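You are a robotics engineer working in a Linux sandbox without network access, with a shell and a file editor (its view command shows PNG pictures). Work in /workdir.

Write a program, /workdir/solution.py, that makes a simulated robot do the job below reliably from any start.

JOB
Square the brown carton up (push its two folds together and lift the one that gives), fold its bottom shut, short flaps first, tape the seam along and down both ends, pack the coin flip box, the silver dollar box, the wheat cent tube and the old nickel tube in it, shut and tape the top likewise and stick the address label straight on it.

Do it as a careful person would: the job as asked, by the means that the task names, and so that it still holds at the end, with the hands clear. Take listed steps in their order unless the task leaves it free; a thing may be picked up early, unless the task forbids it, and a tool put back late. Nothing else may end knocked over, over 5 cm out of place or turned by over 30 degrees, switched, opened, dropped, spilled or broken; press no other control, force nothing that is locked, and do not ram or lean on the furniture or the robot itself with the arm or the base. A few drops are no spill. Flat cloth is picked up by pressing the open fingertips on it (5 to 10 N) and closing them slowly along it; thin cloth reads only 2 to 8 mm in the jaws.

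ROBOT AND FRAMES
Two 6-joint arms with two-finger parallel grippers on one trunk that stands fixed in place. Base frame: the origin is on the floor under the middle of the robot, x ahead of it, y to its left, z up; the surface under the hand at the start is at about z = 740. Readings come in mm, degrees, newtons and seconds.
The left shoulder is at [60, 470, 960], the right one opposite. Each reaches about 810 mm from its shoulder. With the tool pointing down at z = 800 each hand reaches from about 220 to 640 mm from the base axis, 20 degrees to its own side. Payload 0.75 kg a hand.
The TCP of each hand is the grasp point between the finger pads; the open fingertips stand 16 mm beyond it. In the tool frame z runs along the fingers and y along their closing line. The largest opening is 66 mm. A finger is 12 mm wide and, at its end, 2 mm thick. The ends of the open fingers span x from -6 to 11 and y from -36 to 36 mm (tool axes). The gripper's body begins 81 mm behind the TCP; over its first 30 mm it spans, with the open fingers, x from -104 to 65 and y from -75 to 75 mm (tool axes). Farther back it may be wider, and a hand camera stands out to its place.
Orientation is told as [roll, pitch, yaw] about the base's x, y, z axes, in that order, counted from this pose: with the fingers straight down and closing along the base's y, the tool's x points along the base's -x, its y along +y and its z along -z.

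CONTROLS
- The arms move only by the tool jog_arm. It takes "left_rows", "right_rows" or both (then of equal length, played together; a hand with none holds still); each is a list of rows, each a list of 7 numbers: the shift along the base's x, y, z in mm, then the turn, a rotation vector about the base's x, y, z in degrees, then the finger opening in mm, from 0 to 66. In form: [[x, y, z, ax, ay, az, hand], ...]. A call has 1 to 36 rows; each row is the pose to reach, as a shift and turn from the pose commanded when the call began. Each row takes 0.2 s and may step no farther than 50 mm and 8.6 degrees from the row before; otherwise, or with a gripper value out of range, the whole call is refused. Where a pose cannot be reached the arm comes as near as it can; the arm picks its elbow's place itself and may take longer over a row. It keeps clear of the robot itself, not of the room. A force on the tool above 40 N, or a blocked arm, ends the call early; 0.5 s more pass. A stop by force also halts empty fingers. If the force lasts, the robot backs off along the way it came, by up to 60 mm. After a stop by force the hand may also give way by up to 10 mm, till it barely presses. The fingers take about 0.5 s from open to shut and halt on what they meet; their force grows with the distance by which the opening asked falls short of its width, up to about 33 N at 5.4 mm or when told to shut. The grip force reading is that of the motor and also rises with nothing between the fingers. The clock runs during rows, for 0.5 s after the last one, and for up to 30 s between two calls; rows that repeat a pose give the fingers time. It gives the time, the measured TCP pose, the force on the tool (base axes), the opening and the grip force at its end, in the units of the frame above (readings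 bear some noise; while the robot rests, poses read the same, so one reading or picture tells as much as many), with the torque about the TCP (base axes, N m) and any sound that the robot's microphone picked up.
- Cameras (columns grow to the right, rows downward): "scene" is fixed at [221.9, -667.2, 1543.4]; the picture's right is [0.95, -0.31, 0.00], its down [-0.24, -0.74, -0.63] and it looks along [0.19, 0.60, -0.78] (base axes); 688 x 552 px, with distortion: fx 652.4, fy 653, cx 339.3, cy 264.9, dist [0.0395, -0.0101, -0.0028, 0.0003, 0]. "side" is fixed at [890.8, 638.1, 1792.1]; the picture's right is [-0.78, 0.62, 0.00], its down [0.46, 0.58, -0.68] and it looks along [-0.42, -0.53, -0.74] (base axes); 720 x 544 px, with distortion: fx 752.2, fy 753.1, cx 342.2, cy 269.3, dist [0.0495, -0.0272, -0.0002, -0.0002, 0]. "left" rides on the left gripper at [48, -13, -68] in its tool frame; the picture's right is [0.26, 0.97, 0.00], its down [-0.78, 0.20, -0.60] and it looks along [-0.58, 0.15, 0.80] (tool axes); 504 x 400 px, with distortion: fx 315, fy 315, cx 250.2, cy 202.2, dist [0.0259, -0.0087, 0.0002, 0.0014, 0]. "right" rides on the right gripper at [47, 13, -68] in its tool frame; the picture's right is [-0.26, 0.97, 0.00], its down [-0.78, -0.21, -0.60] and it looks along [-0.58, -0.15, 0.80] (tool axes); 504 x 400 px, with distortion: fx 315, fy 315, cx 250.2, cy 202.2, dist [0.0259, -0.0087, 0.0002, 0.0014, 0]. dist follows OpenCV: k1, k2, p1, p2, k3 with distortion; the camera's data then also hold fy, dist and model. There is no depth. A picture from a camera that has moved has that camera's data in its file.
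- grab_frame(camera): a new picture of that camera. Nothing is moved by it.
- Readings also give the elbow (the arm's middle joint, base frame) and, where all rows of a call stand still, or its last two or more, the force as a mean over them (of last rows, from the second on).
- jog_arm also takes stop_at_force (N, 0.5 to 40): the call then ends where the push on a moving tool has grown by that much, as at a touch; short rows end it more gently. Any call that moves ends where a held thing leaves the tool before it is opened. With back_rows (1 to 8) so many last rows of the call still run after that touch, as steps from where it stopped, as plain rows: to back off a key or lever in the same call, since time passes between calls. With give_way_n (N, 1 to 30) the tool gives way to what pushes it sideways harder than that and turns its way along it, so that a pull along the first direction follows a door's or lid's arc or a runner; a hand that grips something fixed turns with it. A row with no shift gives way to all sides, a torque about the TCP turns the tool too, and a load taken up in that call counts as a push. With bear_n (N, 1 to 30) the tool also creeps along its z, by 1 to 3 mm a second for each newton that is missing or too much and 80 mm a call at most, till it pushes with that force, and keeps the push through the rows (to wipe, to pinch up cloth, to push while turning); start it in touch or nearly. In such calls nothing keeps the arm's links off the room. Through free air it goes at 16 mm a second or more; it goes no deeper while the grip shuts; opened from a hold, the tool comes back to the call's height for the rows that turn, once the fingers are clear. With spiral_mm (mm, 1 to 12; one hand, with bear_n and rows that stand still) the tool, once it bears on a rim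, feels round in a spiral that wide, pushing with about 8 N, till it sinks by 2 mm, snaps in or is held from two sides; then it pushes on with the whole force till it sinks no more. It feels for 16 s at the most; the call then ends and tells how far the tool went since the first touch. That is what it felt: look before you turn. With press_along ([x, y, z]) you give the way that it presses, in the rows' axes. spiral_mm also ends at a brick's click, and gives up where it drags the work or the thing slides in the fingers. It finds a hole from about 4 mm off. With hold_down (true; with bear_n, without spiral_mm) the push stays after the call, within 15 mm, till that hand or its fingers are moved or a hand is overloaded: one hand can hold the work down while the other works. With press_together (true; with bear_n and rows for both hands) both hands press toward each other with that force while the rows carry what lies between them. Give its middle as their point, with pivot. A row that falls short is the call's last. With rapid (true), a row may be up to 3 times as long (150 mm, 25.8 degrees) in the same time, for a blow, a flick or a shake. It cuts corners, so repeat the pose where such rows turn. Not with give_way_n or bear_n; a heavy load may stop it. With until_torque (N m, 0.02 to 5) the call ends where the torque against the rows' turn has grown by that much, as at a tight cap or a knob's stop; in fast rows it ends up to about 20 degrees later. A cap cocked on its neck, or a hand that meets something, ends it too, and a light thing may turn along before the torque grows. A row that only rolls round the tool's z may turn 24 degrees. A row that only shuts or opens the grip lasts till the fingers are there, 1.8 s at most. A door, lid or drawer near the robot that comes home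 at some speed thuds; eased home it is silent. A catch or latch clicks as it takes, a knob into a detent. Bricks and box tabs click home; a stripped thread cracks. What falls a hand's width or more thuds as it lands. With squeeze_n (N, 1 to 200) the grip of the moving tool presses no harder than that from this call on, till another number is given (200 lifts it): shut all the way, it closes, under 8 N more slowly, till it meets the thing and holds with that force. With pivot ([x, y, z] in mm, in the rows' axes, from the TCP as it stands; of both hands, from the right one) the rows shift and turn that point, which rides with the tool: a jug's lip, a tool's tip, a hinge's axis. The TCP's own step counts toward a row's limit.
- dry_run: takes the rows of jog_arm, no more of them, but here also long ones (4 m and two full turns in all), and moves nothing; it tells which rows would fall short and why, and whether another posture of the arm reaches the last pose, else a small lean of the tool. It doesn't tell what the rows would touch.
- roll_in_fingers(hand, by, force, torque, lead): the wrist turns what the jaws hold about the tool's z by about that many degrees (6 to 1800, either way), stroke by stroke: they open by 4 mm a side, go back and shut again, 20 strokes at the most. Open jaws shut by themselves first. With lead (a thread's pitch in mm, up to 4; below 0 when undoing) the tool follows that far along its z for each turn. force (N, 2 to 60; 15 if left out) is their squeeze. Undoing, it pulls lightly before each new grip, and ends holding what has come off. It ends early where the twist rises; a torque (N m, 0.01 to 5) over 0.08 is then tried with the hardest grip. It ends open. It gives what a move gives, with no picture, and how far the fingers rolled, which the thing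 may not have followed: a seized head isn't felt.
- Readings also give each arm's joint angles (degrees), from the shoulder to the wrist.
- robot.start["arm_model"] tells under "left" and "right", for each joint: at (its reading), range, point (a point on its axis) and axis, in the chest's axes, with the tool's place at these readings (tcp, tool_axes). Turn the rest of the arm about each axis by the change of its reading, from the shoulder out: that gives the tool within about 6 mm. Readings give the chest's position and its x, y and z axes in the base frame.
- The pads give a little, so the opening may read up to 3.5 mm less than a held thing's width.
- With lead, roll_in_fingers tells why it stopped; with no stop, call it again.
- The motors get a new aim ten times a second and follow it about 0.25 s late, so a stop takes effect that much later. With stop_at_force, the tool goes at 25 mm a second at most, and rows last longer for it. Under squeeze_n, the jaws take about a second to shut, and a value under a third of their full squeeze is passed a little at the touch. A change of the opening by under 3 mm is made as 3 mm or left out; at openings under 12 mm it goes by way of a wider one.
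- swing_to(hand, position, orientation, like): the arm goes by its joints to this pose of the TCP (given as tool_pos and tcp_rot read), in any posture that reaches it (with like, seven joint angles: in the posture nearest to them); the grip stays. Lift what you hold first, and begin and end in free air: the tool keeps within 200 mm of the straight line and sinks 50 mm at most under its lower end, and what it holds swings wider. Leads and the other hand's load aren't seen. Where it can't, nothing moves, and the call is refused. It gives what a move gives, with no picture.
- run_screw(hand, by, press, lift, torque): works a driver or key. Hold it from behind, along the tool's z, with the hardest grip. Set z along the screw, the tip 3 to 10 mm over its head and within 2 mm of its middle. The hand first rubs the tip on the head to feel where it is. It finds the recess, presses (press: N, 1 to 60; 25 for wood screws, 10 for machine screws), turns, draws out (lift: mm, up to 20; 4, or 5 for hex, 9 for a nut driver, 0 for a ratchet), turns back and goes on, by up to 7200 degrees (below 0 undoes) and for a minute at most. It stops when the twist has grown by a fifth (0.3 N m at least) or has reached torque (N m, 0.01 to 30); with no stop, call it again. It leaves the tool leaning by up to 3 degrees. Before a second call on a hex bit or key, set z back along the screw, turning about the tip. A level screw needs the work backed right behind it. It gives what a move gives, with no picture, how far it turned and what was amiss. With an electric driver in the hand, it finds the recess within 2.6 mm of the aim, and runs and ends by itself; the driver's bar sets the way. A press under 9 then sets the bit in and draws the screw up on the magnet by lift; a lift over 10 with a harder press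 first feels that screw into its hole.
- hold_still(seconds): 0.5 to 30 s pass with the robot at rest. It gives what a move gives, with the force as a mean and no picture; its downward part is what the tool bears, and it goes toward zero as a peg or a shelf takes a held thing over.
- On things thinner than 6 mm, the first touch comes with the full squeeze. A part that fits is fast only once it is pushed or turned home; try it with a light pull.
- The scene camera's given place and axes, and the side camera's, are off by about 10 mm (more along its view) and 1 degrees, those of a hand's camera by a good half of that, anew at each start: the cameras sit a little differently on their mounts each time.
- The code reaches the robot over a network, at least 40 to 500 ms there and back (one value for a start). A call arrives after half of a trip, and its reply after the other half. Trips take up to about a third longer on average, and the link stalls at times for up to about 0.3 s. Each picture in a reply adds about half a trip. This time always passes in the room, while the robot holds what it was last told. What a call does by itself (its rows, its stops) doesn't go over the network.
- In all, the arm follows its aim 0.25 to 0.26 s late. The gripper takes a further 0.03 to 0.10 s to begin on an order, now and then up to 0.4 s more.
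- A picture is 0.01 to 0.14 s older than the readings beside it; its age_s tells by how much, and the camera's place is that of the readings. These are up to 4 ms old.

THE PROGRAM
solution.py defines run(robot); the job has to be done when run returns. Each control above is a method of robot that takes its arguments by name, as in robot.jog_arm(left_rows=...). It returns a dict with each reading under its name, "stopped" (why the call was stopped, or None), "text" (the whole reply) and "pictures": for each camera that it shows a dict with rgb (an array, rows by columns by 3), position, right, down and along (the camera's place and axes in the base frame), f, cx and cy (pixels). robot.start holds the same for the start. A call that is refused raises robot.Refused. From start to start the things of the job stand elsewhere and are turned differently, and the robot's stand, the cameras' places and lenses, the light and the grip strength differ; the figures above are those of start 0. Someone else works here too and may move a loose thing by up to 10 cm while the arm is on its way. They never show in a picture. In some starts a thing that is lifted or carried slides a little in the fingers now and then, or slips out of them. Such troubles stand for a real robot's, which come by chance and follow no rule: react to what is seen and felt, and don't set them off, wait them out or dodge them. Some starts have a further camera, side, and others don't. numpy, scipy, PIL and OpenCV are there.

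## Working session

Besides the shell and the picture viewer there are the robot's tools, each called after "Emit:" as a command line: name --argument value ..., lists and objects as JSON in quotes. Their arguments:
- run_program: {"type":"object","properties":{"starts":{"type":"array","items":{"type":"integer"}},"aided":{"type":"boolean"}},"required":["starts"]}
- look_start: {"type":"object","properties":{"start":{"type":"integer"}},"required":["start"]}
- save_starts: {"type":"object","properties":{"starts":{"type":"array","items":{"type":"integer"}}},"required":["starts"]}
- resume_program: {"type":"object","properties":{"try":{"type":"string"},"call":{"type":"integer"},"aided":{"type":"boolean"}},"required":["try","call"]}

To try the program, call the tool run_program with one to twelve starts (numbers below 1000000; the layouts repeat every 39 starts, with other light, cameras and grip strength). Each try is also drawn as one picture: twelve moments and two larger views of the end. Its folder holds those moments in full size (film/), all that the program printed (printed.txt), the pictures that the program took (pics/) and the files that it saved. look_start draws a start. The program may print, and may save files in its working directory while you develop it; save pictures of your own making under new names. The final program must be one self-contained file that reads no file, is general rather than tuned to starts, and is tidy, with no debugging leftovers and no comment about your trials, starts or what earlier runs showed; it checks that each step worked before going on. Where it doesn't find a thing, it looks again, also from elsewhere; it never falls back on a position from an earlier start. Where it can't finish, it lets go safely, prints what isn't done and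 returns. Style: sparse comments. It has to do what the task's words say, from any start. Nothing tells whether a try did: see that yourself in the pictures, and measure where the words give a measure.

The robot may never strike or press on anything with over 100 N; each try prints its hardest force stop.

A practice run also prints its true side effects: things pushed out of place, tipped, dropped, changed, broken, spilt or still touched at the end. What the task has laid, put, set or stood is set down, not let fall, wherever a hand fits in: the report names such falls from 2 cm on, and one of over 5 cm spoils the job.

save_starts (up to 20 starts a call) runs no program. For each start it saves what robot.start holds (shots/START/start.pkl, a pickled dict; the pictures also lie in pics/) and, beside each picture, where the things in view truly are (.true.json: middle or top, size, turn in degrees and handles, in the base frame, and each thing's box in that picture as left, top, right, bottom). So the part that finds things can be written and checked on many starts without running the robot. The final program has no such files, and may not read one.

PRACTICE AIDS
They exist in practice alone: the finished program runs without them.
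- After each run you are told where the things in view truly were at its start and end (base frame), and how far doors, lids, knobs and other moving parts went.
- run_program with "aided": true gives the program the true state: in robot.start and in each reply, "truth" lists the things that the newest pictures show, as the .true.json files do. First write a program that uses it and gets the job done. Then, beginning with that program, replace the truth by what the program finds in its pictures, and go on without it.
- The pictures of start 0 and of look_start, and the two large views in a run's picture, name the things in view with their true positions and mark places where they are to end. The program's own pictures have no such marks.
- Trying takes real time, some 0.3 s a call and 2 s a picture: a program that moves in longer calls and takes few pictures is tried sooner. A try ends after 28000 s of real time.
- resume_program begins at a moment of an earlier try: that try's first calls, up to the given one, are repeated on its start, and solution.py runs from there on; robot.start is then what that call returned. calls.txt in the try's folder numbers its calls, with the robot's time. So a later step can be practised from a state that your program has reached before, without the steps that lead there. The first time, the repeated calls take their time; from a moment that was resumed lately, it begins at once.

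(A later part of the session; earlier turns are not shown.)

View /workdir/v/a.jpg

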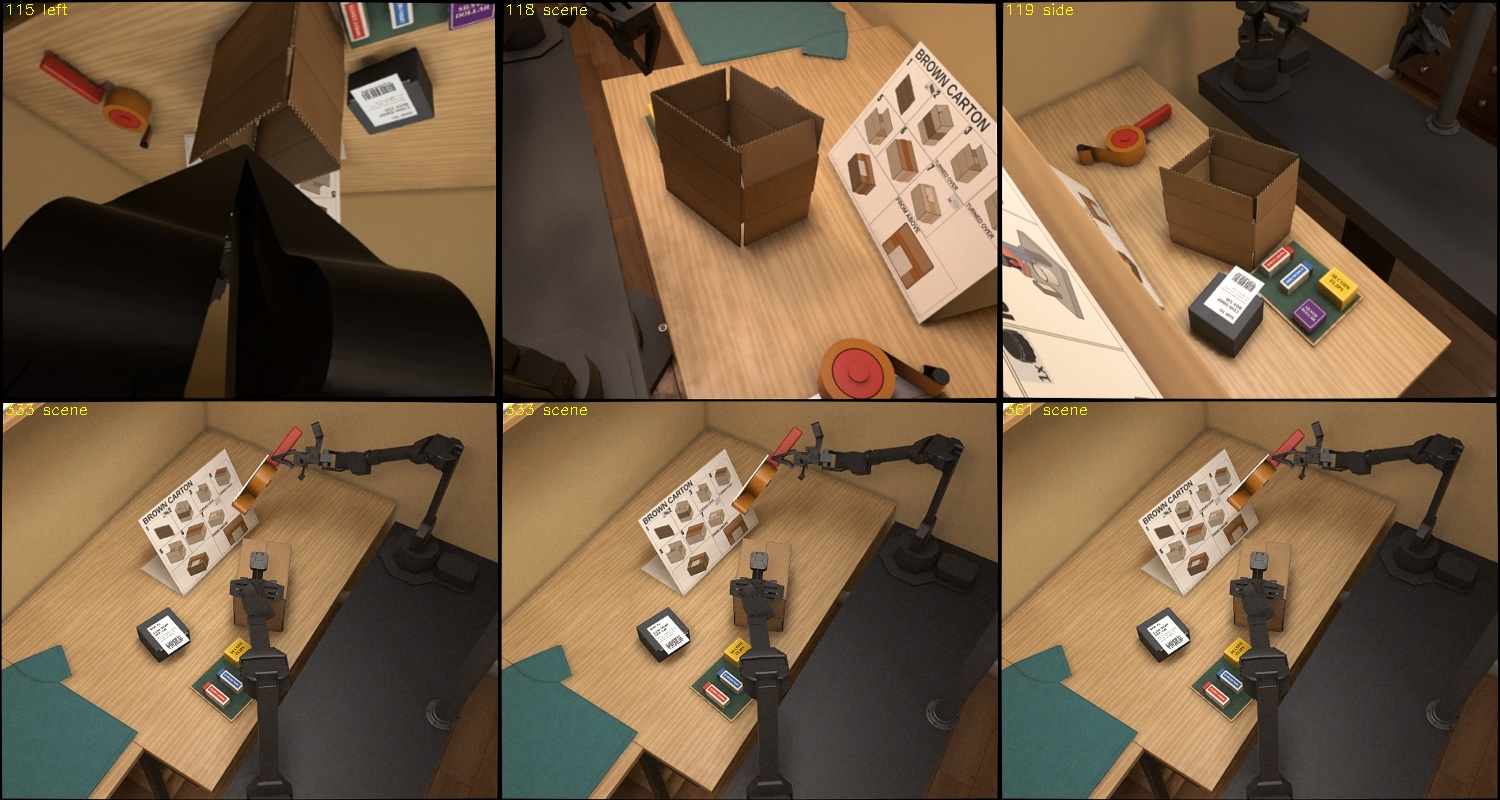

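```bash
cd /workdir && wc -l src/*.py && cat src/a_base.py
```

```text
   460 src/a_base.py
   198 src/b_see.py
   252 src/c_fit.py
   270 src/d_ways.py
   201 src/e_plan.py
   267 src/f_job.py
   554 src/g_job.py
  2202 total
"""Makes up the carton, packs it, tapes it shut and labels it. Units: mm, degrees, newtons."""
from collections import namedtuple
from contextlib import suppress

import cv2
import numpy as np
from scipy.spatial.transform import Rotation

TABLE = 740.0
DEG = np.pi / 180
X, Y, Z = np.eye(3)
NONE = np.zeros(3)


class Failed(Exception):
    """A step did not come off."""


class Slipped(Failed):
    """What a hand held has left it."""


# ---------------------------------------------------------------- geometry

def vec(*values):
    return np.array(values, float)


def norm(v):
    return np.linalg.norm(v, axis=-1)


def unit(v):
    return v / norm(v)[..., None]


def sin(a):
    return np.sin(a * DEG)


def cos(a):
    return np.cos(a * DEG)


def wrap(a, period=360):
    return (a + period / 2) % period - period / 2


def heading(azimuth):
    return vec(cos(azimuth), sin(azimuth), 0)


def azimuth_of(v):
    return np.arctan2(v[1], v[0]) / DEG


def level(p, z=0.0):
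    return vec(p[0], p[1], z)


def about(axis, angle):
    """Rotation about the x (0), y (1) or z (2) axis; the angle may be an array."""
    i, j = (axis + 1) % 3, (axis + 2) % 3
    R = np.zeros(np.shape(angle) + (3, 3))
    R[..., axis, axis] = 1
    R[..., i, i] = R[..., j, j] = cos(angle)
    R[..., j, i] = sin(angle)
    R[..., i, j] = -sin(angle)
    return R


def turned(v):
    return Rotation.from_rotvec(v, degrees=True).as_matrix()


def turn_of(R):
    return Rotation.from_matrix(R).as_rotvec(degrees=True)


def pointing(z, y):
    """Tool axes with the fingers along z, closing along y."""
    z = unit(z)
    y = unit(y - z * (z @ y))
    return np.stack([np.cross(y, z), y, z], 1)


def leaning(azimuth, tilt, spin=0):
    """Tool axes with the fingers tilted from straight down toward an azimuth."""
    return about(2, azimuth) @ about(1, 180 - tilt) @ about(2, spin)


Block = namedtuple('Block', 'centre axes half')


def block(foot, azimuth, size):
    """An upright cuboid, given by the middle of its underside."""
    return Block(foot + size[2] / 2 * Z, about(2, azimuth), vec(*size) / 2)


# ---------------------------------------------------------------- arms

DOWN = leaning(0, 0)
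OPEN = 66.0
TIP = vec(-5, 0, 16)
RANGES = np.array([(-175, 175), (-104, 70), (2, 178), (-175, 175), (-105, 126), (-175, 175)], float)
UPPER_ARM, FOREARM, HAND = vec(60, 0, 300), 300.0, 200.0
SAG = vec(.13, .13, .1, .65, .42, 1.8)  # degrees for each N m of the arm's own weight
GIVE = vec(.76, .21, .21, .9, .43, 2)  # degrees for each N m that the tool is to exert
STICTION = vec(.07, .14, .1, .12, .14, .18)
PARKED = {'left': vec(-8, -9, 89, -3, 85, 70), 'right': vec(-17, -27, 116, 13, 70, -110)}
FINGER_BALLS = 10
NOTHING = np.zeros((0, 4))

# A pose of the tool with its opening and the force (or force and torque) that it is to exert.
Way = namedtuple('Way', 'p R width push', defaults=(None, NONE))


def touch(point, R, width=0, push=NONE, tip=TIP):
    return Way(point - R @ tip, R, width, push)


def shifted(way, by, **changes):
    return way._replace(p=way.p + by, **changes)


def wrench(push):
    return np.r_[push, np.zeros(6 - len(push))]


def slack(q):
    """Degrees left to the nearest joint limit or singular posture."""
    if q is None:
        return -99.0
    return min((q - RANGES[:, 0]).min(), (RANGES[:, 1] - q).min(), q[2] - 20, abs(q[4]) - 6)


class Arm:
    def __init__(self, name, side, reply):
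        self.name, self.side = name, side
        self.shoulder = vec(60, 470 * side, 960)
        self.mirror = vec(-side, 1, 1, -side, 1, -side)
        self.offset = np.zeros(6)  # true less read joint angles
        self.held, self.grasped = NOTHING, 0  # balls round what is carried, in tool axes, and its width
        self.width = OPEN
        self.idle = True  # free to make room for the other arm
        self.take(reply)
        self.rest_here()

    def take(self, reply):
        self.opening = reply[self.name + '_width']
        self.read_pose = (vec(*reply[self.name + '_tool_pos']),
                          Rotation.from_euler('xyz', reply[self.name + '_tcp_rot'], degrees=True).as_matrix() @ DOWN)
        q = np.delete(reply[self.name + '_joint angles'], 2) * self.mirror
        finer = self.solve(*self.read_pose, q[4])
        self.read = finer if finer is not None and abs(finer - q).max() < 0.4 else q

    def rest_here(self):
        self.goal, self.sent = self.q, self.read
        self.sense, self.trim, self.push = np.zeros((3, 6))

    @property
    def q(self):
        return self.read + self.offset

    @property
    def pose(self):
        return self.links(self.q)[:2]

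    @property
    def way(self):
        return Way(*self.links(self.goal)[:2], self.width, self.push)

    @property
    def tip(self):
        p, R = self.pose
        return p + R @ TIP

    def links(self, q):
        """Tool point, tool axes, elbow, wrist and joint axes for one or many postures."""
        R, axes = np.eye(3), []
        for joint, axis in enumerate((2, 1, 1, 2, 1, 2)):
            R = R @ about(axis, q[..., joint])
            axes.append(R[..., axis])
            if joint == 1:
                elbow = self.shoulder + R @ UPPER_ARM
        wrist = elbow + FOREARM * axes[3]
        return wrist + HAND * axes[5], R, elbow, wrist, np.array(axes)

    def solve(self, p, R, bend=1):
        """Joint angles for a tool pose, with the wrist bent to the side that the sign of bend tells."""
        w = p - HAND * R[:, 2] - self.shoulder
        upper, crank = norm(UPPER_ARM), np.arctan2(UPPER_ARM[0], UPPER_ARM[2]) / DEG
        c = (w @ w - upper ** 2 - FOREARM ** 2) / (2 * upper * FOREARM)
        if abs(c) > 1:
            return None
        elbow = np.arccos(c) / DEG
        rise = (np.arctan2(norm(w[:2]), w[2]) - np.arctan2(FOREARM * sin(elbow), upper + FOREARM * c)) / DEG
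        M = (about(2, azimuth_of(w)) @ about(1, rise + elbow)).T @ R
        s = 1 if bend >= 0 else -1
        return vec(azimuth_of(w), rise - crank, elbow + crank, azimuth_of(s * M[:, 2]),
                   s * np.arccos(np.clip(M[2, 2], -1, 1)) / DEG, azimuth_of(s * vec(-M[2, 0], M[2, 1])))

    def weight(self, q):
        """Torques of the arm's own weight on its joints."""
        _, R, elbow, wrist, axes = self.links(q)
        pivots = np.array([self.shoulder] * 2 + [elbow] + [wrist] * 3)
        masses = ((1, .8, self.shoulder + .68 * (elbow - self.shoulder)), (2, .8, elbow + .35 * (wrist - elbow)),
                  (3, .12, elbow + .85 * (wrist - elbow)), (4, .3, wrist + 40 * R[:, 2]),
                  (5, .75, wrist + R @ vec(-12, 0, 100)))
        return sum((np.arange(6) <= joint) * (np.cross(at - pivots, -9.81e-3 * kg * Z) * axes).sum(1)
                   for joint, kg, at in masses)

    def aim(self, q, sense, push):
        """What to command so that the soft, sticky joints come to q while the tool exerts a push."""
        p, _, elbow, wrist, axes = self.links(q)
        exerted = (np.cross(axes, p - np.array([self.shoulder] * 2 + [elbow] + [wrist] * 3)) @ push[:3]
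                   + axes @ push[3:]) / 1000
        weight = self.weight(q)
        friction = STICTION + .07 * abs(weight) * vec(0, 1, 1, 0, 0, 0)
        return q + self.trim - self.offset - SAG * weight + GIVE * exerted + sense * friction

    def balls(self, q, width, loaded=True):
        """Centres and radii of balls that cover the fingers, the hand, its load and the arm."""
        fingers = [(x, s * (width / 2 + y), z, r) for s in (-1, 1) for x, y, z, r in
                   ((1, 1, 10, 7), (2, 3, -5, 11), (1, 6, -25, 18), (-14, 10, -52, 18), (16, 10, -52, 18))]
        body = [(0, s * (width / 2 + 14), -74, 22) for s in (-1, 1)]
        body += [(x, y, -97, 21) for x in (-10, 10) for y in (-60, -30, 0, 30, 60)]
        body += [(-13, 0, -125, 32), (-86, -6, -125, 30), (-86, 6, -125, 30), (-55, 0, -132, 22),
                 (53, -13 * self.side, -92, 16), (0, 0, -160, 36), (0, 0, -200, 38)]
        local = np.vstack([fingers, body, self.held[:None if loaded else 0]])
        p, R, elbow, wrist, _ = self.links(q)
        along = vec(0, .2, .4, .6, .8)[:, None]
        centres = [p[..., None, :] + local[:, :3] @ np.swapaxes(R, -1, -2),
                   elbow[..., None, :] + along * (wrist - elbow)[..., None, :],
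                   self.shoulder + (along + .1) * (elbow - self.shoulder)[..., None, :]]
        return np.concatenate(centres, -2), np.r_[local[:, 3], 52, 46, 40, 36, 38, [44] * 5]


class Rig:
    """Both arms, and the blocks that they have to keep clear of."""

    CROSSING = vec(-15, -25, 115, -30, 15, 110)  # where the right wrist can be bent over to its other side

    def __init__(self, robot):
        self.robot = robot
        self.left, self.right = Arm('left', 1, robot.start), Arm('right', -1, robot.start)
        self.arms = (self.left, self.right)
        self.heard = ''
        self.chance = np.random.default_rng(0)
        self.things = {'table': [block(vec(600, 0, TABLE - 200), 0, (1200, 2400, 200))],
                       'room': [block(vec(-50, 0, 635), 0, (450, 1300, 200)),
                                block(vec(400, -1000, 600), 0, (1600, 360, 1200))]}

    def call(self, control, **arguments):
        try:
            reply = getattr(self.robot, control)(**arguments)
        except self.robot.Refused as refusal:
            raise Failed(f'{control} was refused: {refusal}')
        if 'left_tool_pos' in reply:
            for arm in self.arms:
                arm.take(reply)
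        self.heard += reply.get('heard') or ''
        return reply

    def other(self, arm):
        return self.right if arm is self.left else self.left

    def gaps(self, points, ignore=()):
        """Signed distance from each point to the nearest thing."""
        centre, axes, half = map(np.array, zip(*[b for name, blocks in self.things.items() if name not in ignore
                                                 for b in blocks]))
        local = (points @ np.hstack(axes)).reshape(points.shape[:-1] + (-1, 3)) - (centre[:, None] @ axes)[:, 0]
        d = abs(local) - half
        return (norm(np.maximum(d, 0)) + np.minimum(d.max(-1), 0)).min(-1)

    def room(self, arm, postures, width, ignore=(), fingers=True, alone=False):
        """Least distance from the arm to anything else, for each posture."""
        centres, radii = arm.balls(postures, width)
        free = (self.gaps(centres, ignore) - radii)[:, 0 if fingers else FINGER_BALLS:-5].min(1)
        return free if alone else np.minimum(free, self.apart(arm, postures) - 20)

    def apart(self, arm, postures):
        """Least distance to the other arm, for each posture."""
        other = self.other(arm)
        (centres, radii), (theirs, sizes) = arm.balls(postures, arm.width), other.balls(other.goal, other.width)
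        return (norm(centres[..., None, :] - theirs) - sizes - radii[:, None]).min((1, 2))

    def ease(self, arm, ways, bend=1, ignore=('carton',), fingers=False, held=NOTHING):
        """How comfortably a run of poses can be taken: 1 with room to spare, under 0 not at all."""
        postures = [arm.solve(w.p, w.R, bend) for w in ways]
        least = min(slack(q) for q in postures)
        if least < 0:
            return max(least / 20, -1)
        postures = np.array(postures)
        if any(abs(a - b).max() > 100 + norm(turn_of(v.R @ w.R.T)) for a, b, v, w in zip(postures, postures[1:], ways, ways[1:])):
            return -1.0
        kept, arm.held = arm.held, held
        room = self.room(arm, postures, max(w.width or 0 for w in ways), ignore, fingers, alone=True).min()
        arm.held = kept
        return min(1, least / 10, (postures[:, 2].min() - 22) / 25, room / 20)

    def route(self, arm, target):
        """Postures to pass through on a free way to the target."""
        ends = np.array([arm.goal, target])
        at_ends = self.room(arm, ends, arm.width) - 2

        def spare(stops):
            legs = zip([arm.goal] + stops, stops + [target])
            q = np.vstack([np.linspace(a, b, int(abs(a - b)[:3].max() / 2 + abs(a - b)[3:].max() / 6) + 2)
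                           for a, b in legs])
            gone = np.r_[0, np.cumsum(norm(np.diff(arm.links(q)[0], axis=0)))]
            wanted = np.minimum(25, np.minimum(at_ends[0] + gone / 4, at_ends[1] + (gone[-1] - gone) / 4))
            return (self.room(arm, q, arm.width) - wanted).min()

        def raised(q, by):
            p, R = arm.links(q)[:2]
            return arm.solve(p + by * Z, R, q[4])

        tries = [[]] + [[raised(ends.mean(0), by)] for by in (60, 130)]
        tries += [[raised(arm.goal, a), raised(target, b)] for a in (50, 120) for b in (50, 120)]
        best, most = [], -np.inf
        for n in range(700):
            if n < len(tries):
                stops = tries[n]
            else:
                base = best if len(best) == 2 and n % 2 else np.linspace(*ends, 4)[1:3] - vec(0, 20, 0, 0, 0, 0)
                spread = vec(12, 12, 15, 30, 20, 40) * self.chance.uniform(0.2, 1.3)
                stops = [q + spread * self.chance.normal(size=6) for q in base]
            if all(slack(q) > 0 and q[4] * target[4] > 0 for q in stops):
                margin = spare(stops)
                if margin > most:
                    best, most = stops, margin
                if margin >= 0:
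                    break
        if most < -15:
            raise Failed(f'no free way for the {arm.name} arm')
        return best + [target]

    def travel(self, arm, way, bend=1, rest=0):
        """Goes to a pose through free air."""
        target = way if isinstance(way, np.ndarray) else arm.solve(way.p, way.R, bend)
        if slack(target) < 0:
            raise Failed(f'the {arm.name} arm cannot reach that far')
        if self.other(arm).idle and self.apart(arm, target[None]) < 100:
            self.park(self.other(arm))
        if target[4] * arm.goal[4] < 0:
            side = vec(1, 1, 1, 1, np.sign(target[4]), 1)
            self.travel(arm, self.CROSSING * side * vec(1, 1, 1, 1, -1, 1))
            self.swing(arm, self.CROSSING * side)
        arm.trim = np.zeros(6)
        self.play({arm: self.joint_steps(arm, self.route(arm, target))}, rest)
        if norm(arm.pose[0] - arm.way.p) > 12:
            self.swing(arm, arm.goal)

    def park(self, *arms):
        for arm in arms or self.arms:
            if abs(arm.goal - PARKED[arm.name]).max() > 1:
                self.travel(arm, PARKED[arm.name], rest=2)
            arm.idle = True

    def joint_steps(self, arm, stops):
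        steps = []
        for a, b in zip([arm.goal] + stops, stops):
            p, R = arm.links(np.linspace(a, b, 21))[:2]
            turn = norm(turn_of(R[1:] @ np.swapaxes(R[:-1], 1, 2))).max()
            n = int(max(abs(a - b).max() / 8, 20 * turn / 7, 20 * norm(np.diff(p, axis=0)).max() / 35)) + 1
            steps += [(q, arm.width, np.zeros(6)) for q in np.linspace(a, b, n + 1)[1:]]
        return steps

    def move(self, arm, *ways, **options):
        self.move_both({arm: ways}, **options)

    def move_both(self, runs, step=25, turn=6, rest=1, **options):
        """Goes in straight lines from pose to pose, the arms in step with each other."""
        steps = {arm: [] for arm in runs}
        at = {arm: arm.way for arm in runs}
        for ways in zip(*runs.values()):
            to = {arm: Way(w.p, w.R, at[arm].width if w.width is None else w.width, wrench(w.push))
                  for arm, w in zip(runs, ways)}
            n = int(max(max(norm(b.p - a.p) / step, norm(turn_of(b.R @ a.R.T)) / turn, norm((b.push - a.push)[:3]) / 3)
                        for a, b in zip(at.values(), to.values())) + 0.999) or 1
            for arm in runs:
                a, b = at[arm], to[arm]
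                for k in np.arange(1, n + 1) / n:
                    q = arm.solve(a.p + k * (b.p - a.p), turned(k * turn_of(b.R @ a.R.T)) @ a.R, arm.goal[4])
                    if slack(q) < -3 or abs(q - (steps[arm][-1][0] if steps[arm] else arm.goal)).max() > 90:
                        raise Failed(f'the {arm.name} arm cannot follow that line')
                    steps[arm].append((q, b.width, a.push + k * (b.push - a.push)))
            at = to
        self.play(steps, rest, **options)

    def grip(self, arm, width, **options):
        self.move(arm, arm.way._replace(width=width), rest=2, **options)
        return arm.opening

    def play(self, steps, rest=0, **options):
        """Sends rows of (posture, opening, push), split so that none is too long."""
        count = max(map(len, steps.values())) + rest
        last = {arm: (arm.goal, arm.sense, arm.sent) for arm in steps}
        rows = []
        for i in range(count):
            row, parts = {}, 1
            for arm, run in steps.items():
                q, width, push = run[min(i, len(run) - 1)]
                sense = np.clip(last[arm][1] + (q - last[arm][0]) / 0.15, -1, 1)
                row[arm] = (q, sense, arm.aim(q, sense, push), width, push)
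                p, R = arm.links(np.array([last[arm][2], row[arm][2]]))[:2]
                parts = max(parts, int(max(norm(p[1] - p[0]) / 45, norm(turn_of(R[1] @ R[0].T)) / 8)) + 1)
            for k in np.arange(1, parts + 1) / parts:
                rows.append({arm: (*r[:2], last[arm][2] + k * (r[2] - last[arm][2]), *r[3:]) for arm, r in row.items()})
            last = row
        for first in range(0, len(rows), 36):
            batch = rows[first:first + 36]
            arguments = {}
            for arm in steps:
                p, R = arm.links(np.array([arm.sent] + [row[arm][2] for row in batch]))[:2]
                widths = [row[arm][3] for row in batch]
                arguments[arm.name + '_rows'] = np.c_[p[1:] - p[0], turn_of(R[1:] @ R[0].T), widths].tolist()
            reply = self.call('jog_arm', **arguments, **options)
            for arm in steps:
                arm.goal, arm.sense, arm.sent, arm.width, arm.push = batch[-1][arm]
                arm.idle = False
            self.check(reply, list(steps))

    def check(self, reply, arms):
        """Raises if a move was stopped or fell short, or if a hand has lost its load."""
        stopped = reply['stopped'] or ''
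        short = 'out of reach' in reply['text'] and any(norm(arm.pose[0] - arm.way.p) > 15 for arm in arms)
        emptied = [arm for arm in arms if len(arm.held) and (arm.opening < arm.grasped / 2 - 2
                                                              or 'left the tool' in stopped and arm.name in stopped)]
        for arm in arms if stopped or short else ():
            arm.rest_here()
            if arm.opening > arm.width + 5 and not len(arm.held):
                arm.width = arm.opening
        for arm in emptied:
            arm.held = NOTHING
        if emptied:
            raise Slipped('the load has slipped out of the fingers')
        if stopped or short:
            raise Failed(stopped or 'the arm fell short of its way')

    def swing(self, arm, q):
        """A short move by the joints, after which the commanded pose is known exactly."""
        sense, push = np.sign(q - arm.goal), np.zeros(6)
        sent = arm.aim(q, sense, push)
        p, R = arm.links(sent)[:2]
        self.call('swing_to', hand=arm.name, position=p.tolist(), like=np.insert(sent * arm.mirror, 2, 0).tolist(),
                  orientation=Rotation.from_matrix(R @ DOWN).as_euler('xyz', degrees=True).tolist())
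        arm.goal, arm.sense, arm.sent, arm.push = q, sense, sent, push

    def settle(self, arm):
        """Takes out what is left between the wanted and the measured pose."""
        for _ in range(3):
            p, R = arm.pose
            if norm(p - arm.way.p) < 2.5 and norm(turn_of(R @ arm.way.R.T)) < 1.5:
                return
            short = arm.goal - arm.q
            arm.trim = np.clip(arm.trim + 0.7 * short, -2, 2)
            arm.sense = np.clip(arm.sense + short / 0.3, -1, 1)
            self.play({arm: [(arm.goal, arm.width, arm.push)]}, rest=1)
```

```bash
cd /workdir && cat src/d_ways.py
```

```text
# ---------------------------------------------------------------- the hands' ways

class Flap:
    """A flap of the standing carton; its angle is 0 when it stands up and 90 when it is shut."""

    def __init__(self, hinge, inward, angle):
        self.hinge, self.inward, self.angle = hinge, inward, angle

    def out(self, angle):
        return Z * cos(angle) + self.inward * sin(angle)

    def back(self, angle, radius):
        return self.hinge + radius * self.out(angle) - 1.75 * self.out(angle + 90)


class Box:
    """The standing carton: x, y, azimuth of its left end, shear, and the left, right, near and far flap's angles."""

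    def __init__(self, pose, height):
        self.pose, self.height = np.array(pose, float), height
        x, y, self.azimuth, self.shear = pose[:4]
        self.rim = vec(x, y, height)
        self.along, self.across = heading(self.azimuth), heading(self.azimuth - 90)
        end, side = heading(self.azimuth + 90 - self.shear), 75 * heading(self.azimuth - self.shear)
        self.left = Flap(self.rim + 110 * self.along - 4 * Z, -end, pose[4])
        self.right = Flap(self.rim - 110 * self.along - 4 * Z, end, pose[5])
        self.near = Flap(self.rim - side, self.across, pose[6])
        self.far = Flap(self.rim + side, -self.across, pose[7])

    def at(self, along, across=0, up=0):
        return self.rim + along * self.along + across * self.across + up * Z

    @property
    def block(self):
        top = self.height + 3 + 75 * max(0, cos(self.pose[4:]).max())
        return block(level(self.rim, TABLE), self.azimuth, (226, 156, top - TABLE))


def looking(arm, target, distance, azimuth, dip):
    """Where the hand's camera sees a point beyond its fingertips."""
    R = leaning(azimuth, 68 - dip)
    return Way(target - R @ (distance * vec(-.38, .1 * arm.side, .92) + vec(47.5, -13 * arm.side, -68)), R)


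def dragging_ways(point, shift, facing, force):
    return [touch(point + by, leaning(facing, 10), OPEN, push) for by, push in (
        (90 * Z, NONE), (8 * Z, NONE), (NONE, -force * Z), (shift + 4 * unit(shift), force * (0.4 * unit(shift) - Z)),
        (shift, NONE), (shift + 90 * Z, NONE))]


def opening_ways(left_fold, crease, azimuth, lean):
    """Left and right ways that raise the right fold about the crease under it, and bend the carton past square."""
    a = heading(azimuth)

    def ray(angle):
        return a * cos(angle) + Z * sin(angle)

    def right(angle, push):
        return touch(crease + 150 * ray(angle), leaning(azimuth + 180, 20 - angle / 3.5), 0, push)

    def left(point, tilt, push):
        return touch(point, leaning(lean[0], max(tilt, lean[1])), 0, push)

    ways = [(left(left_fold, 0, 0.6 * force * a - 8 * Z), right(angle, -force * a))
            for angle, force in ((2, 15), (12, 15), (20, 11), (30, 7), (45, 4), (55, 3))]
    for lift, angle, tilt in ((0, 55, 18), (6, 58, 22), (13, 62, 27), (18, 72, 35), (20, 80, 42), (20, 88, 48),
                              (35, 88, 51), (50, 88, 52), (35, 88, 50), (20, 86, 48), (10, 82, 42), (2, 78, 38)):
        fold = left_fold + 220 * (a - ray(-lift))
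        together = 2.5 * unit(crease + 150 * ray(angle) - fold)
        ways.append((left(fold, tilt, together + 0.4 * Z), right(angle, -together)))
    for by_left, by_right in ((3 * Z - 15 * a, 15 * Z + 10 * a), (90 * Z - 40 * a, 50 * Z + 30 * a)):
        ways.append((shifted(ways[17][0], by_left, push=NONE), shifted(ways[17][1], by_right, push=NONE)))
    return [list(run) for run in zip(*ways)]


def standing_ways(pose, box, twist):
    """Ways to pinch the lying carton by its uppermost bottom flap, and to stand it on its top flaps at a place."""
    x, y, azimuth, shear = pose
    t = heading(azimuth + 90)
    R = pointing(heading(azimuth + 90 + twist), -Z)
    p = vec(x, y, TABLE + 2) + 150 * (heading(azimuth) * cos(shear) + Z * sin(shear)) - 100 * t
    before = Way(p - 25 * R[:, 2] - 22 * t + 7 * Z, turned(-25 * heading(azimuth + twist)) @ R, 44)
    reach = [shifted(before, 70 * Z), before, Way(p, R, 44)]
    end = box.near.hinge + 52 * Z
    spin = (box.azimuth - azimuth) % 360 - 360
    middle = end + 30 * t + 85 * Z

    def carried(point, pitch, turn):
        return Way(point, about(2, turn) @ turned(-pitch * heading(azimuth)) @ R, 0, 0.9 * Z)

    carry = [carried(p + 55 * Z + k * (middle - p - 55 * Z) + 48 * sin(180 * k) * Z, 90 * k, 0) for k in np.linspace(0, 1, 7)]
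    carry += [carried(0.5 * (middle + end) + 42 * Z, 90, spin / 2), carried(end + 75 * Z, 90, spin)]
    return reach, carry + [carried(end + 25 * Z, 90, spin), carried(end, 90, spin)._replace(push=NONE)]


def short_fold_ways(box, flap):
    """Ways to pinch a short flap, and to bend it in, first pinched and then under one fingertip.

    The pushes point down, so that the light carton is pressed on the table and not shoved along it."""
    side, aside = np.sign(flap.inward @ box.along), 15 * box.across

    def axes(angle):
        return pointing(-flap.out(angle), side * flap.out(angle + 90))

    def push(angle):
        return 9.5 * (0.15 * cos(angle) * flap.inward - Z) / (sin(angle) + 0.15 * cos(angle) ** 2)

    def pinched(angle, radius, width, force=NONE):
        return Way(flap.hinge + aside + radius * flap.out(angle), axes(angle), width, force)

    def pressed(angle, tilt, width, lean=0):
        R = turned(-lean * box.along) @ axes(tilt)
        return touch(flap.back(angle, 44) + aside, R, width, push(angle), tip=vec(0, -side * width / 2, 16))

    start = min(flap.angle, 41)
    bend = [pinched(a, 60, 0, -3 * Z + (push(45) + 3 * Z) * np.clip((a - 25) / 20, 0, 1))
            for a in np.linspace(start, 45, int((45 - start) / 4) + 2)[1:]]
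    bend += [pressed(*row) for row in ((47, 43, 13), (49, 41, 16), (51, 39, 20), (54, 34, 25), (57, 29, 30),
                                       (60, 24, 35), (63, 19, 40), (68, 15, 44), (73, 11, 44, 2), (78, 7, 44, 4),
                                       (83, 3, 44, 6), (88, 0, 44, 8))]
    bend += [pressed(a, 0, 44, 10) for a in (93, 99, 104, 110, 115, 115)]
    away = pressed(90, 0, 44, 10)._replace(push=NONE)
    return [pinched(start, 110, 36), pinched(start, 60, 36)], bend + [away, shifted(away, 85 * Z)]


def crease_ways(box, flap):
    """Ways to straddle a short wall, to squeeze its flap against it so that the crease sets, and to let go."""
    R = turned(-10 * box.along) @ pointing(-Z, flap.inward * np.sign(flap.inward @ box.along))

    def at(inward, up, width, force=0):
        return Way(flap.hinge + 15 * box.across + inward * flap.inward + up * Z - 16 * R[:, 2], R, width, -force * Z)

    return ([at(10, 100, 60), at(10, 25, 60), at(10, -5, 60, 3), at(10, -28, 60, 6)],
            [at(8, -28, width, 6) for width in (50, 40, 32, 26, 20)], [at(8, -28, 50, 4), at(8, 0, 50), at(8, 94, 50)])


def corner(box, flap, angle, width=0, push=NONE, back=0):
    """The left hand at the left corner of a long flap."""
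    tilt = 50 if box.height > UPRIGHT else 40
    z = -box.along * sin(tilt) - flap.out(angle) * cos(tilt)
    return Way(flap.hinge + 77 * box.along + 61 * flap.out(angle) - back * z,
               pointing(z, np.cross(box.along, flap.out(angle))), width, push)


def near_flap_ways(box):
    """The left hand bends the near flap half way, and the right one takes over and presses it shut."""
    flap, R = box.near, leaning(box.azimuth - 90, 20)

    def pressed(angle, share=1):
        return touch(flap.back(angle, 50) - 45 * box.along, R, 0, -share * 8 / sin(angle) * Z)

    start = min(flap.angle, 45)
    return ([corner(box, flap, start, 36, back=back) for back in (80, 0)],
            [corner(box, flap, a, 0, -5 * Z) for a in np.linspace(start, 50, int((50 - start) / 5) + 2)[1:]],
            [shifted(pressed(50, 0), 90 * Z), pressed(40, 0), pressed(50, 0.5), pressed(52)],
            [corner(box, flap, 50, 25, back=back) for back in (0, 0, 0, 70)], [pressed(a) for a in range(55, 91, 5)])


def far_flap_ways(box):
    """The left hand bends the far flap shut and ends with a fingertip on each side of the seam."""
    flap = box.far

    def pressed(angle, tilt, width):
        level_hand = corner(box, flap, 0)
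        tip = level_hand.p + level_hand.R @ vec(7, 0, 16) - flap.hinge
        R = corner(box, flap, tilt).R
        side = np.sign(R[:, 1] @ flap.out(tilt + 90))
        return touch(flap.back(angle, tip[2]) + (tip @ box.along) * box.along, R, width,
                     -400 / tip[2] / sin(angle) * Z, tip=vec(7, -side * width / 2, 16))

    start = min(flap.angle, 50)
    bend = [corner(box, flap, a, 0, -3 * Z + (pressed(55, 55, 0).push + 3 * Z) * np.clip((a - 35) / 20, 0, 1))
            for a in np.linspace(start, 55, int((55 - start) / 5) + 2)[1:]]
    bend += [pressed(55 + i, 55 - 5 * i, max(13, 6 + 6 * i)) for i in range(1, 8)]
    bend += [pressed(65 + 5 * i, max(0, 15 - 4 * i), 50) for i in range(6)]
    return [corner(box, flap, start, 36, back=back) for back in (80, 0)], bend + [bend[-1]._replace(push=-18 * Z)]


def side_hold_ways(box, hold, along, turn):
    """The left hand goes from the seam to the far flap, out of the roller's way."""
    R = leaning(box.azimuth + turn, 55 if box.height > UPRIGHT else 42)
    on = touch(box.at(along, 60, 2), R, 13, tip=vec(7, 0, 16))
    return [hold._replace(push=NONE), Way(hold.p + 25 * Z + 15 * box.along, R=hold.R, width=30),
            shifted(on, 35 * Z + 20 * box.along), shifted(on, 10 * Z), on._replace(push=-18 * Z)]


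GUN_WEIGHT = 3.8 * Z


def gun_grasp(pose, twist):
    return Way(level(pose, 769) + about(2, pose[2]) @ GUN_GRIP.p, about(2, pose[2] + twist) @ GUN_GRIP.R, 50)


def gun_balls(grip):
    points = np.vstack([circle(vec(128, 24, 0), 28, 6)[:, 0], [(185, 0, 0), (222, -22, 0), (-35, 0, 0)]])
    return np.c_[(points - grip.p) @ grip.R, [32] * 6 + [28, 28, 20]]


def tape_ways(box, grip):
    """Runs of the gun: to the right end, up it and along the seam, on and down the left end, the cut, away."""
    def roller(along, up, angle, ahead=0, below=0):
        u = box.along * cos(angle) + Z * sin(angle)
        G = np.stack([u, np.cross(u, box.across), -box.across], 1)
        lever, force = G @ (ROLLER - grip.p), ahead * box.along - below * Z
        torque = np.cross(lever, force) + np.cross(G @ (vec(100, 18, 0) - grip.p), GUN_WEIGHT)
        return Way(box.at(along, 0, up + 2) - lever, G @ grip.R, 0, np.r_[force + GUN_WEIGHT, torque])

    return [[roller(*row) for row in run] for run in (
        ((-170, 55, -55), (-155, -39, -55)),
        ((-128, -39, -55), (-128, -39, -55, 6), (-128, -39, -55, 6), (-128, -15, -55, 6), (-128, 0, -55, 4, -2),
         (-128, 12, -55, 2, -2), (-124, 24, -58), (-108, 24, -65), (-108, 14, -65), (-108, 14, -65, 0, 6),
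         (-60, 14, -68, 1, 6), (20, 14, -70, 1, 6)),
        ((60, 14, -85, 1, 6), (100, 14, -105, 1, 6), (108, 14, -110, 1, 5), (118, 16, -115, 0, 2), (132, 12, -128),
         (132, -5, -146), (124, -8, -146), (124, -8, -146, -7), (124, -8, -146, -7), (124, -40, -146, -7)),
        ((124, -40, -127, -6), (140, -40, -125)),
        ((170, -38, -130), (190, 10, -120), (160, 90, -100), (-60, 90, -70)))]


def flip_ways(box):
    """Left and right ways: gripped off its middle by both end walls, the carton swings over as it is lifted."""
    path = [(-35, 220, 0, 40), (-35, 95, 0, 30), (-35, 95, 0, 0), (-35, 95), (-35, 95), (-70, 135), (-90, 160), (-95, 170)]
    path += [(137 * sin(a) - 85, 137 * cos(a) - 3) for a in range(-5, 56, 5)]
    path += [(37, 72), (37, 72), (37, 72, 0, 0), (37, 72, 0, 30), (37, 200, 0, 50)]

    def tip(end, R, across, up, force=13, gap=0):
        return touch(box.at(end * (112 + gap), across, TABLE + up - box.height), R, 0,
                     -end * force * box.along + 0.45 * Z * (force > 0))

    return [[tip(end, leaning(box.azimuth + turn, 60), *row) for row in path] for end, turn in ((1, 150), (-1, -35))]


def good_grasp(pose, azimuth, tilt):
    """A grasp on a good (x, y, azimuth, height, size), the fingers leaning along it with their tips past its middle."""
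    R, size = leaning(azimuth, tilt), pose[4:]
    tips = vec(pose[0], pose[1], pose[3] + max(size[2] - 22 + tilt / 4, 7)) + size[0] * tilt / 160 * heading(azimuth)
    return touch(tips, R, min(OPEN, size[1] + 18), tip=vec(0, 0, 16))


def packing_way(box, size, along, base):
    """The right hand with a good at its place in the carton, leaning so that it fits between the flaps."""
    R = turned(along / 4 * box.across) @ leaning(box.azimuth - 90, 25)
    tips = box.at(along, 40, TABLE + 6 + base + max(size[2] - 16, 7) + abs(along) / 7 - box.height)
    return touch(tips, R, 0, Z, tip=vec(0, 0, 16))


LABEL_ACROSS = -24


def label_way(point, azimuth, dip, twist, width):
    """The left hand with its jaws above and below the edge of the label, twisted about their closing line."""
    R = pointing(heading(azimuth) * cos(dip) - Z * sin(dip), Z) @ about(1, twist)
    return touch(point, R, width, tip=vec(1, 0, 0))


def peeling_ways(feeder, twist):
    """Runs of the left hand: to the feeder, round the label's free end, shut on it, and up with it."""
    return [[label_way(level(feeder, TABLE + 75 + up) + (inward - 57) * heading(feeder[2]), feeder[2], 30, twist, width)
             for inward, up, width in run] for run in (((-55, 70, 36),), ((-44, 8, 36), (3, 6, 36)), ((3, 10, 20), (3, 14, 0)),
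                                                       ((3, 33, 0), (3, 78, 0), (-34, 138, 0)))]


def labelling_ways(box, dip, twist):
    """The label hangs from the left hand, meets the carton with its free end, and is laid down from there."""
    return [label_way(box.at(along - 57, LABEL_ACROSS, up + 2), box.azimuth + 180, dip, twist, width) for along, up, width in (
        (75, 125, 0), (75, 86, 0), (90, 66, 0), (100, 45, 0), (105, 25, 0), (105, 25, 14), (130, 30, 14), (170, 80, 14))]


def dab_ways(box, along, across, force=8):
    on = touch(box.at(along, across, 2), leaning(box.azimuth - 90, 20), 0)
    return [shifted(on, 15 * Z), on, on._replace(push=-force * Z)]
```

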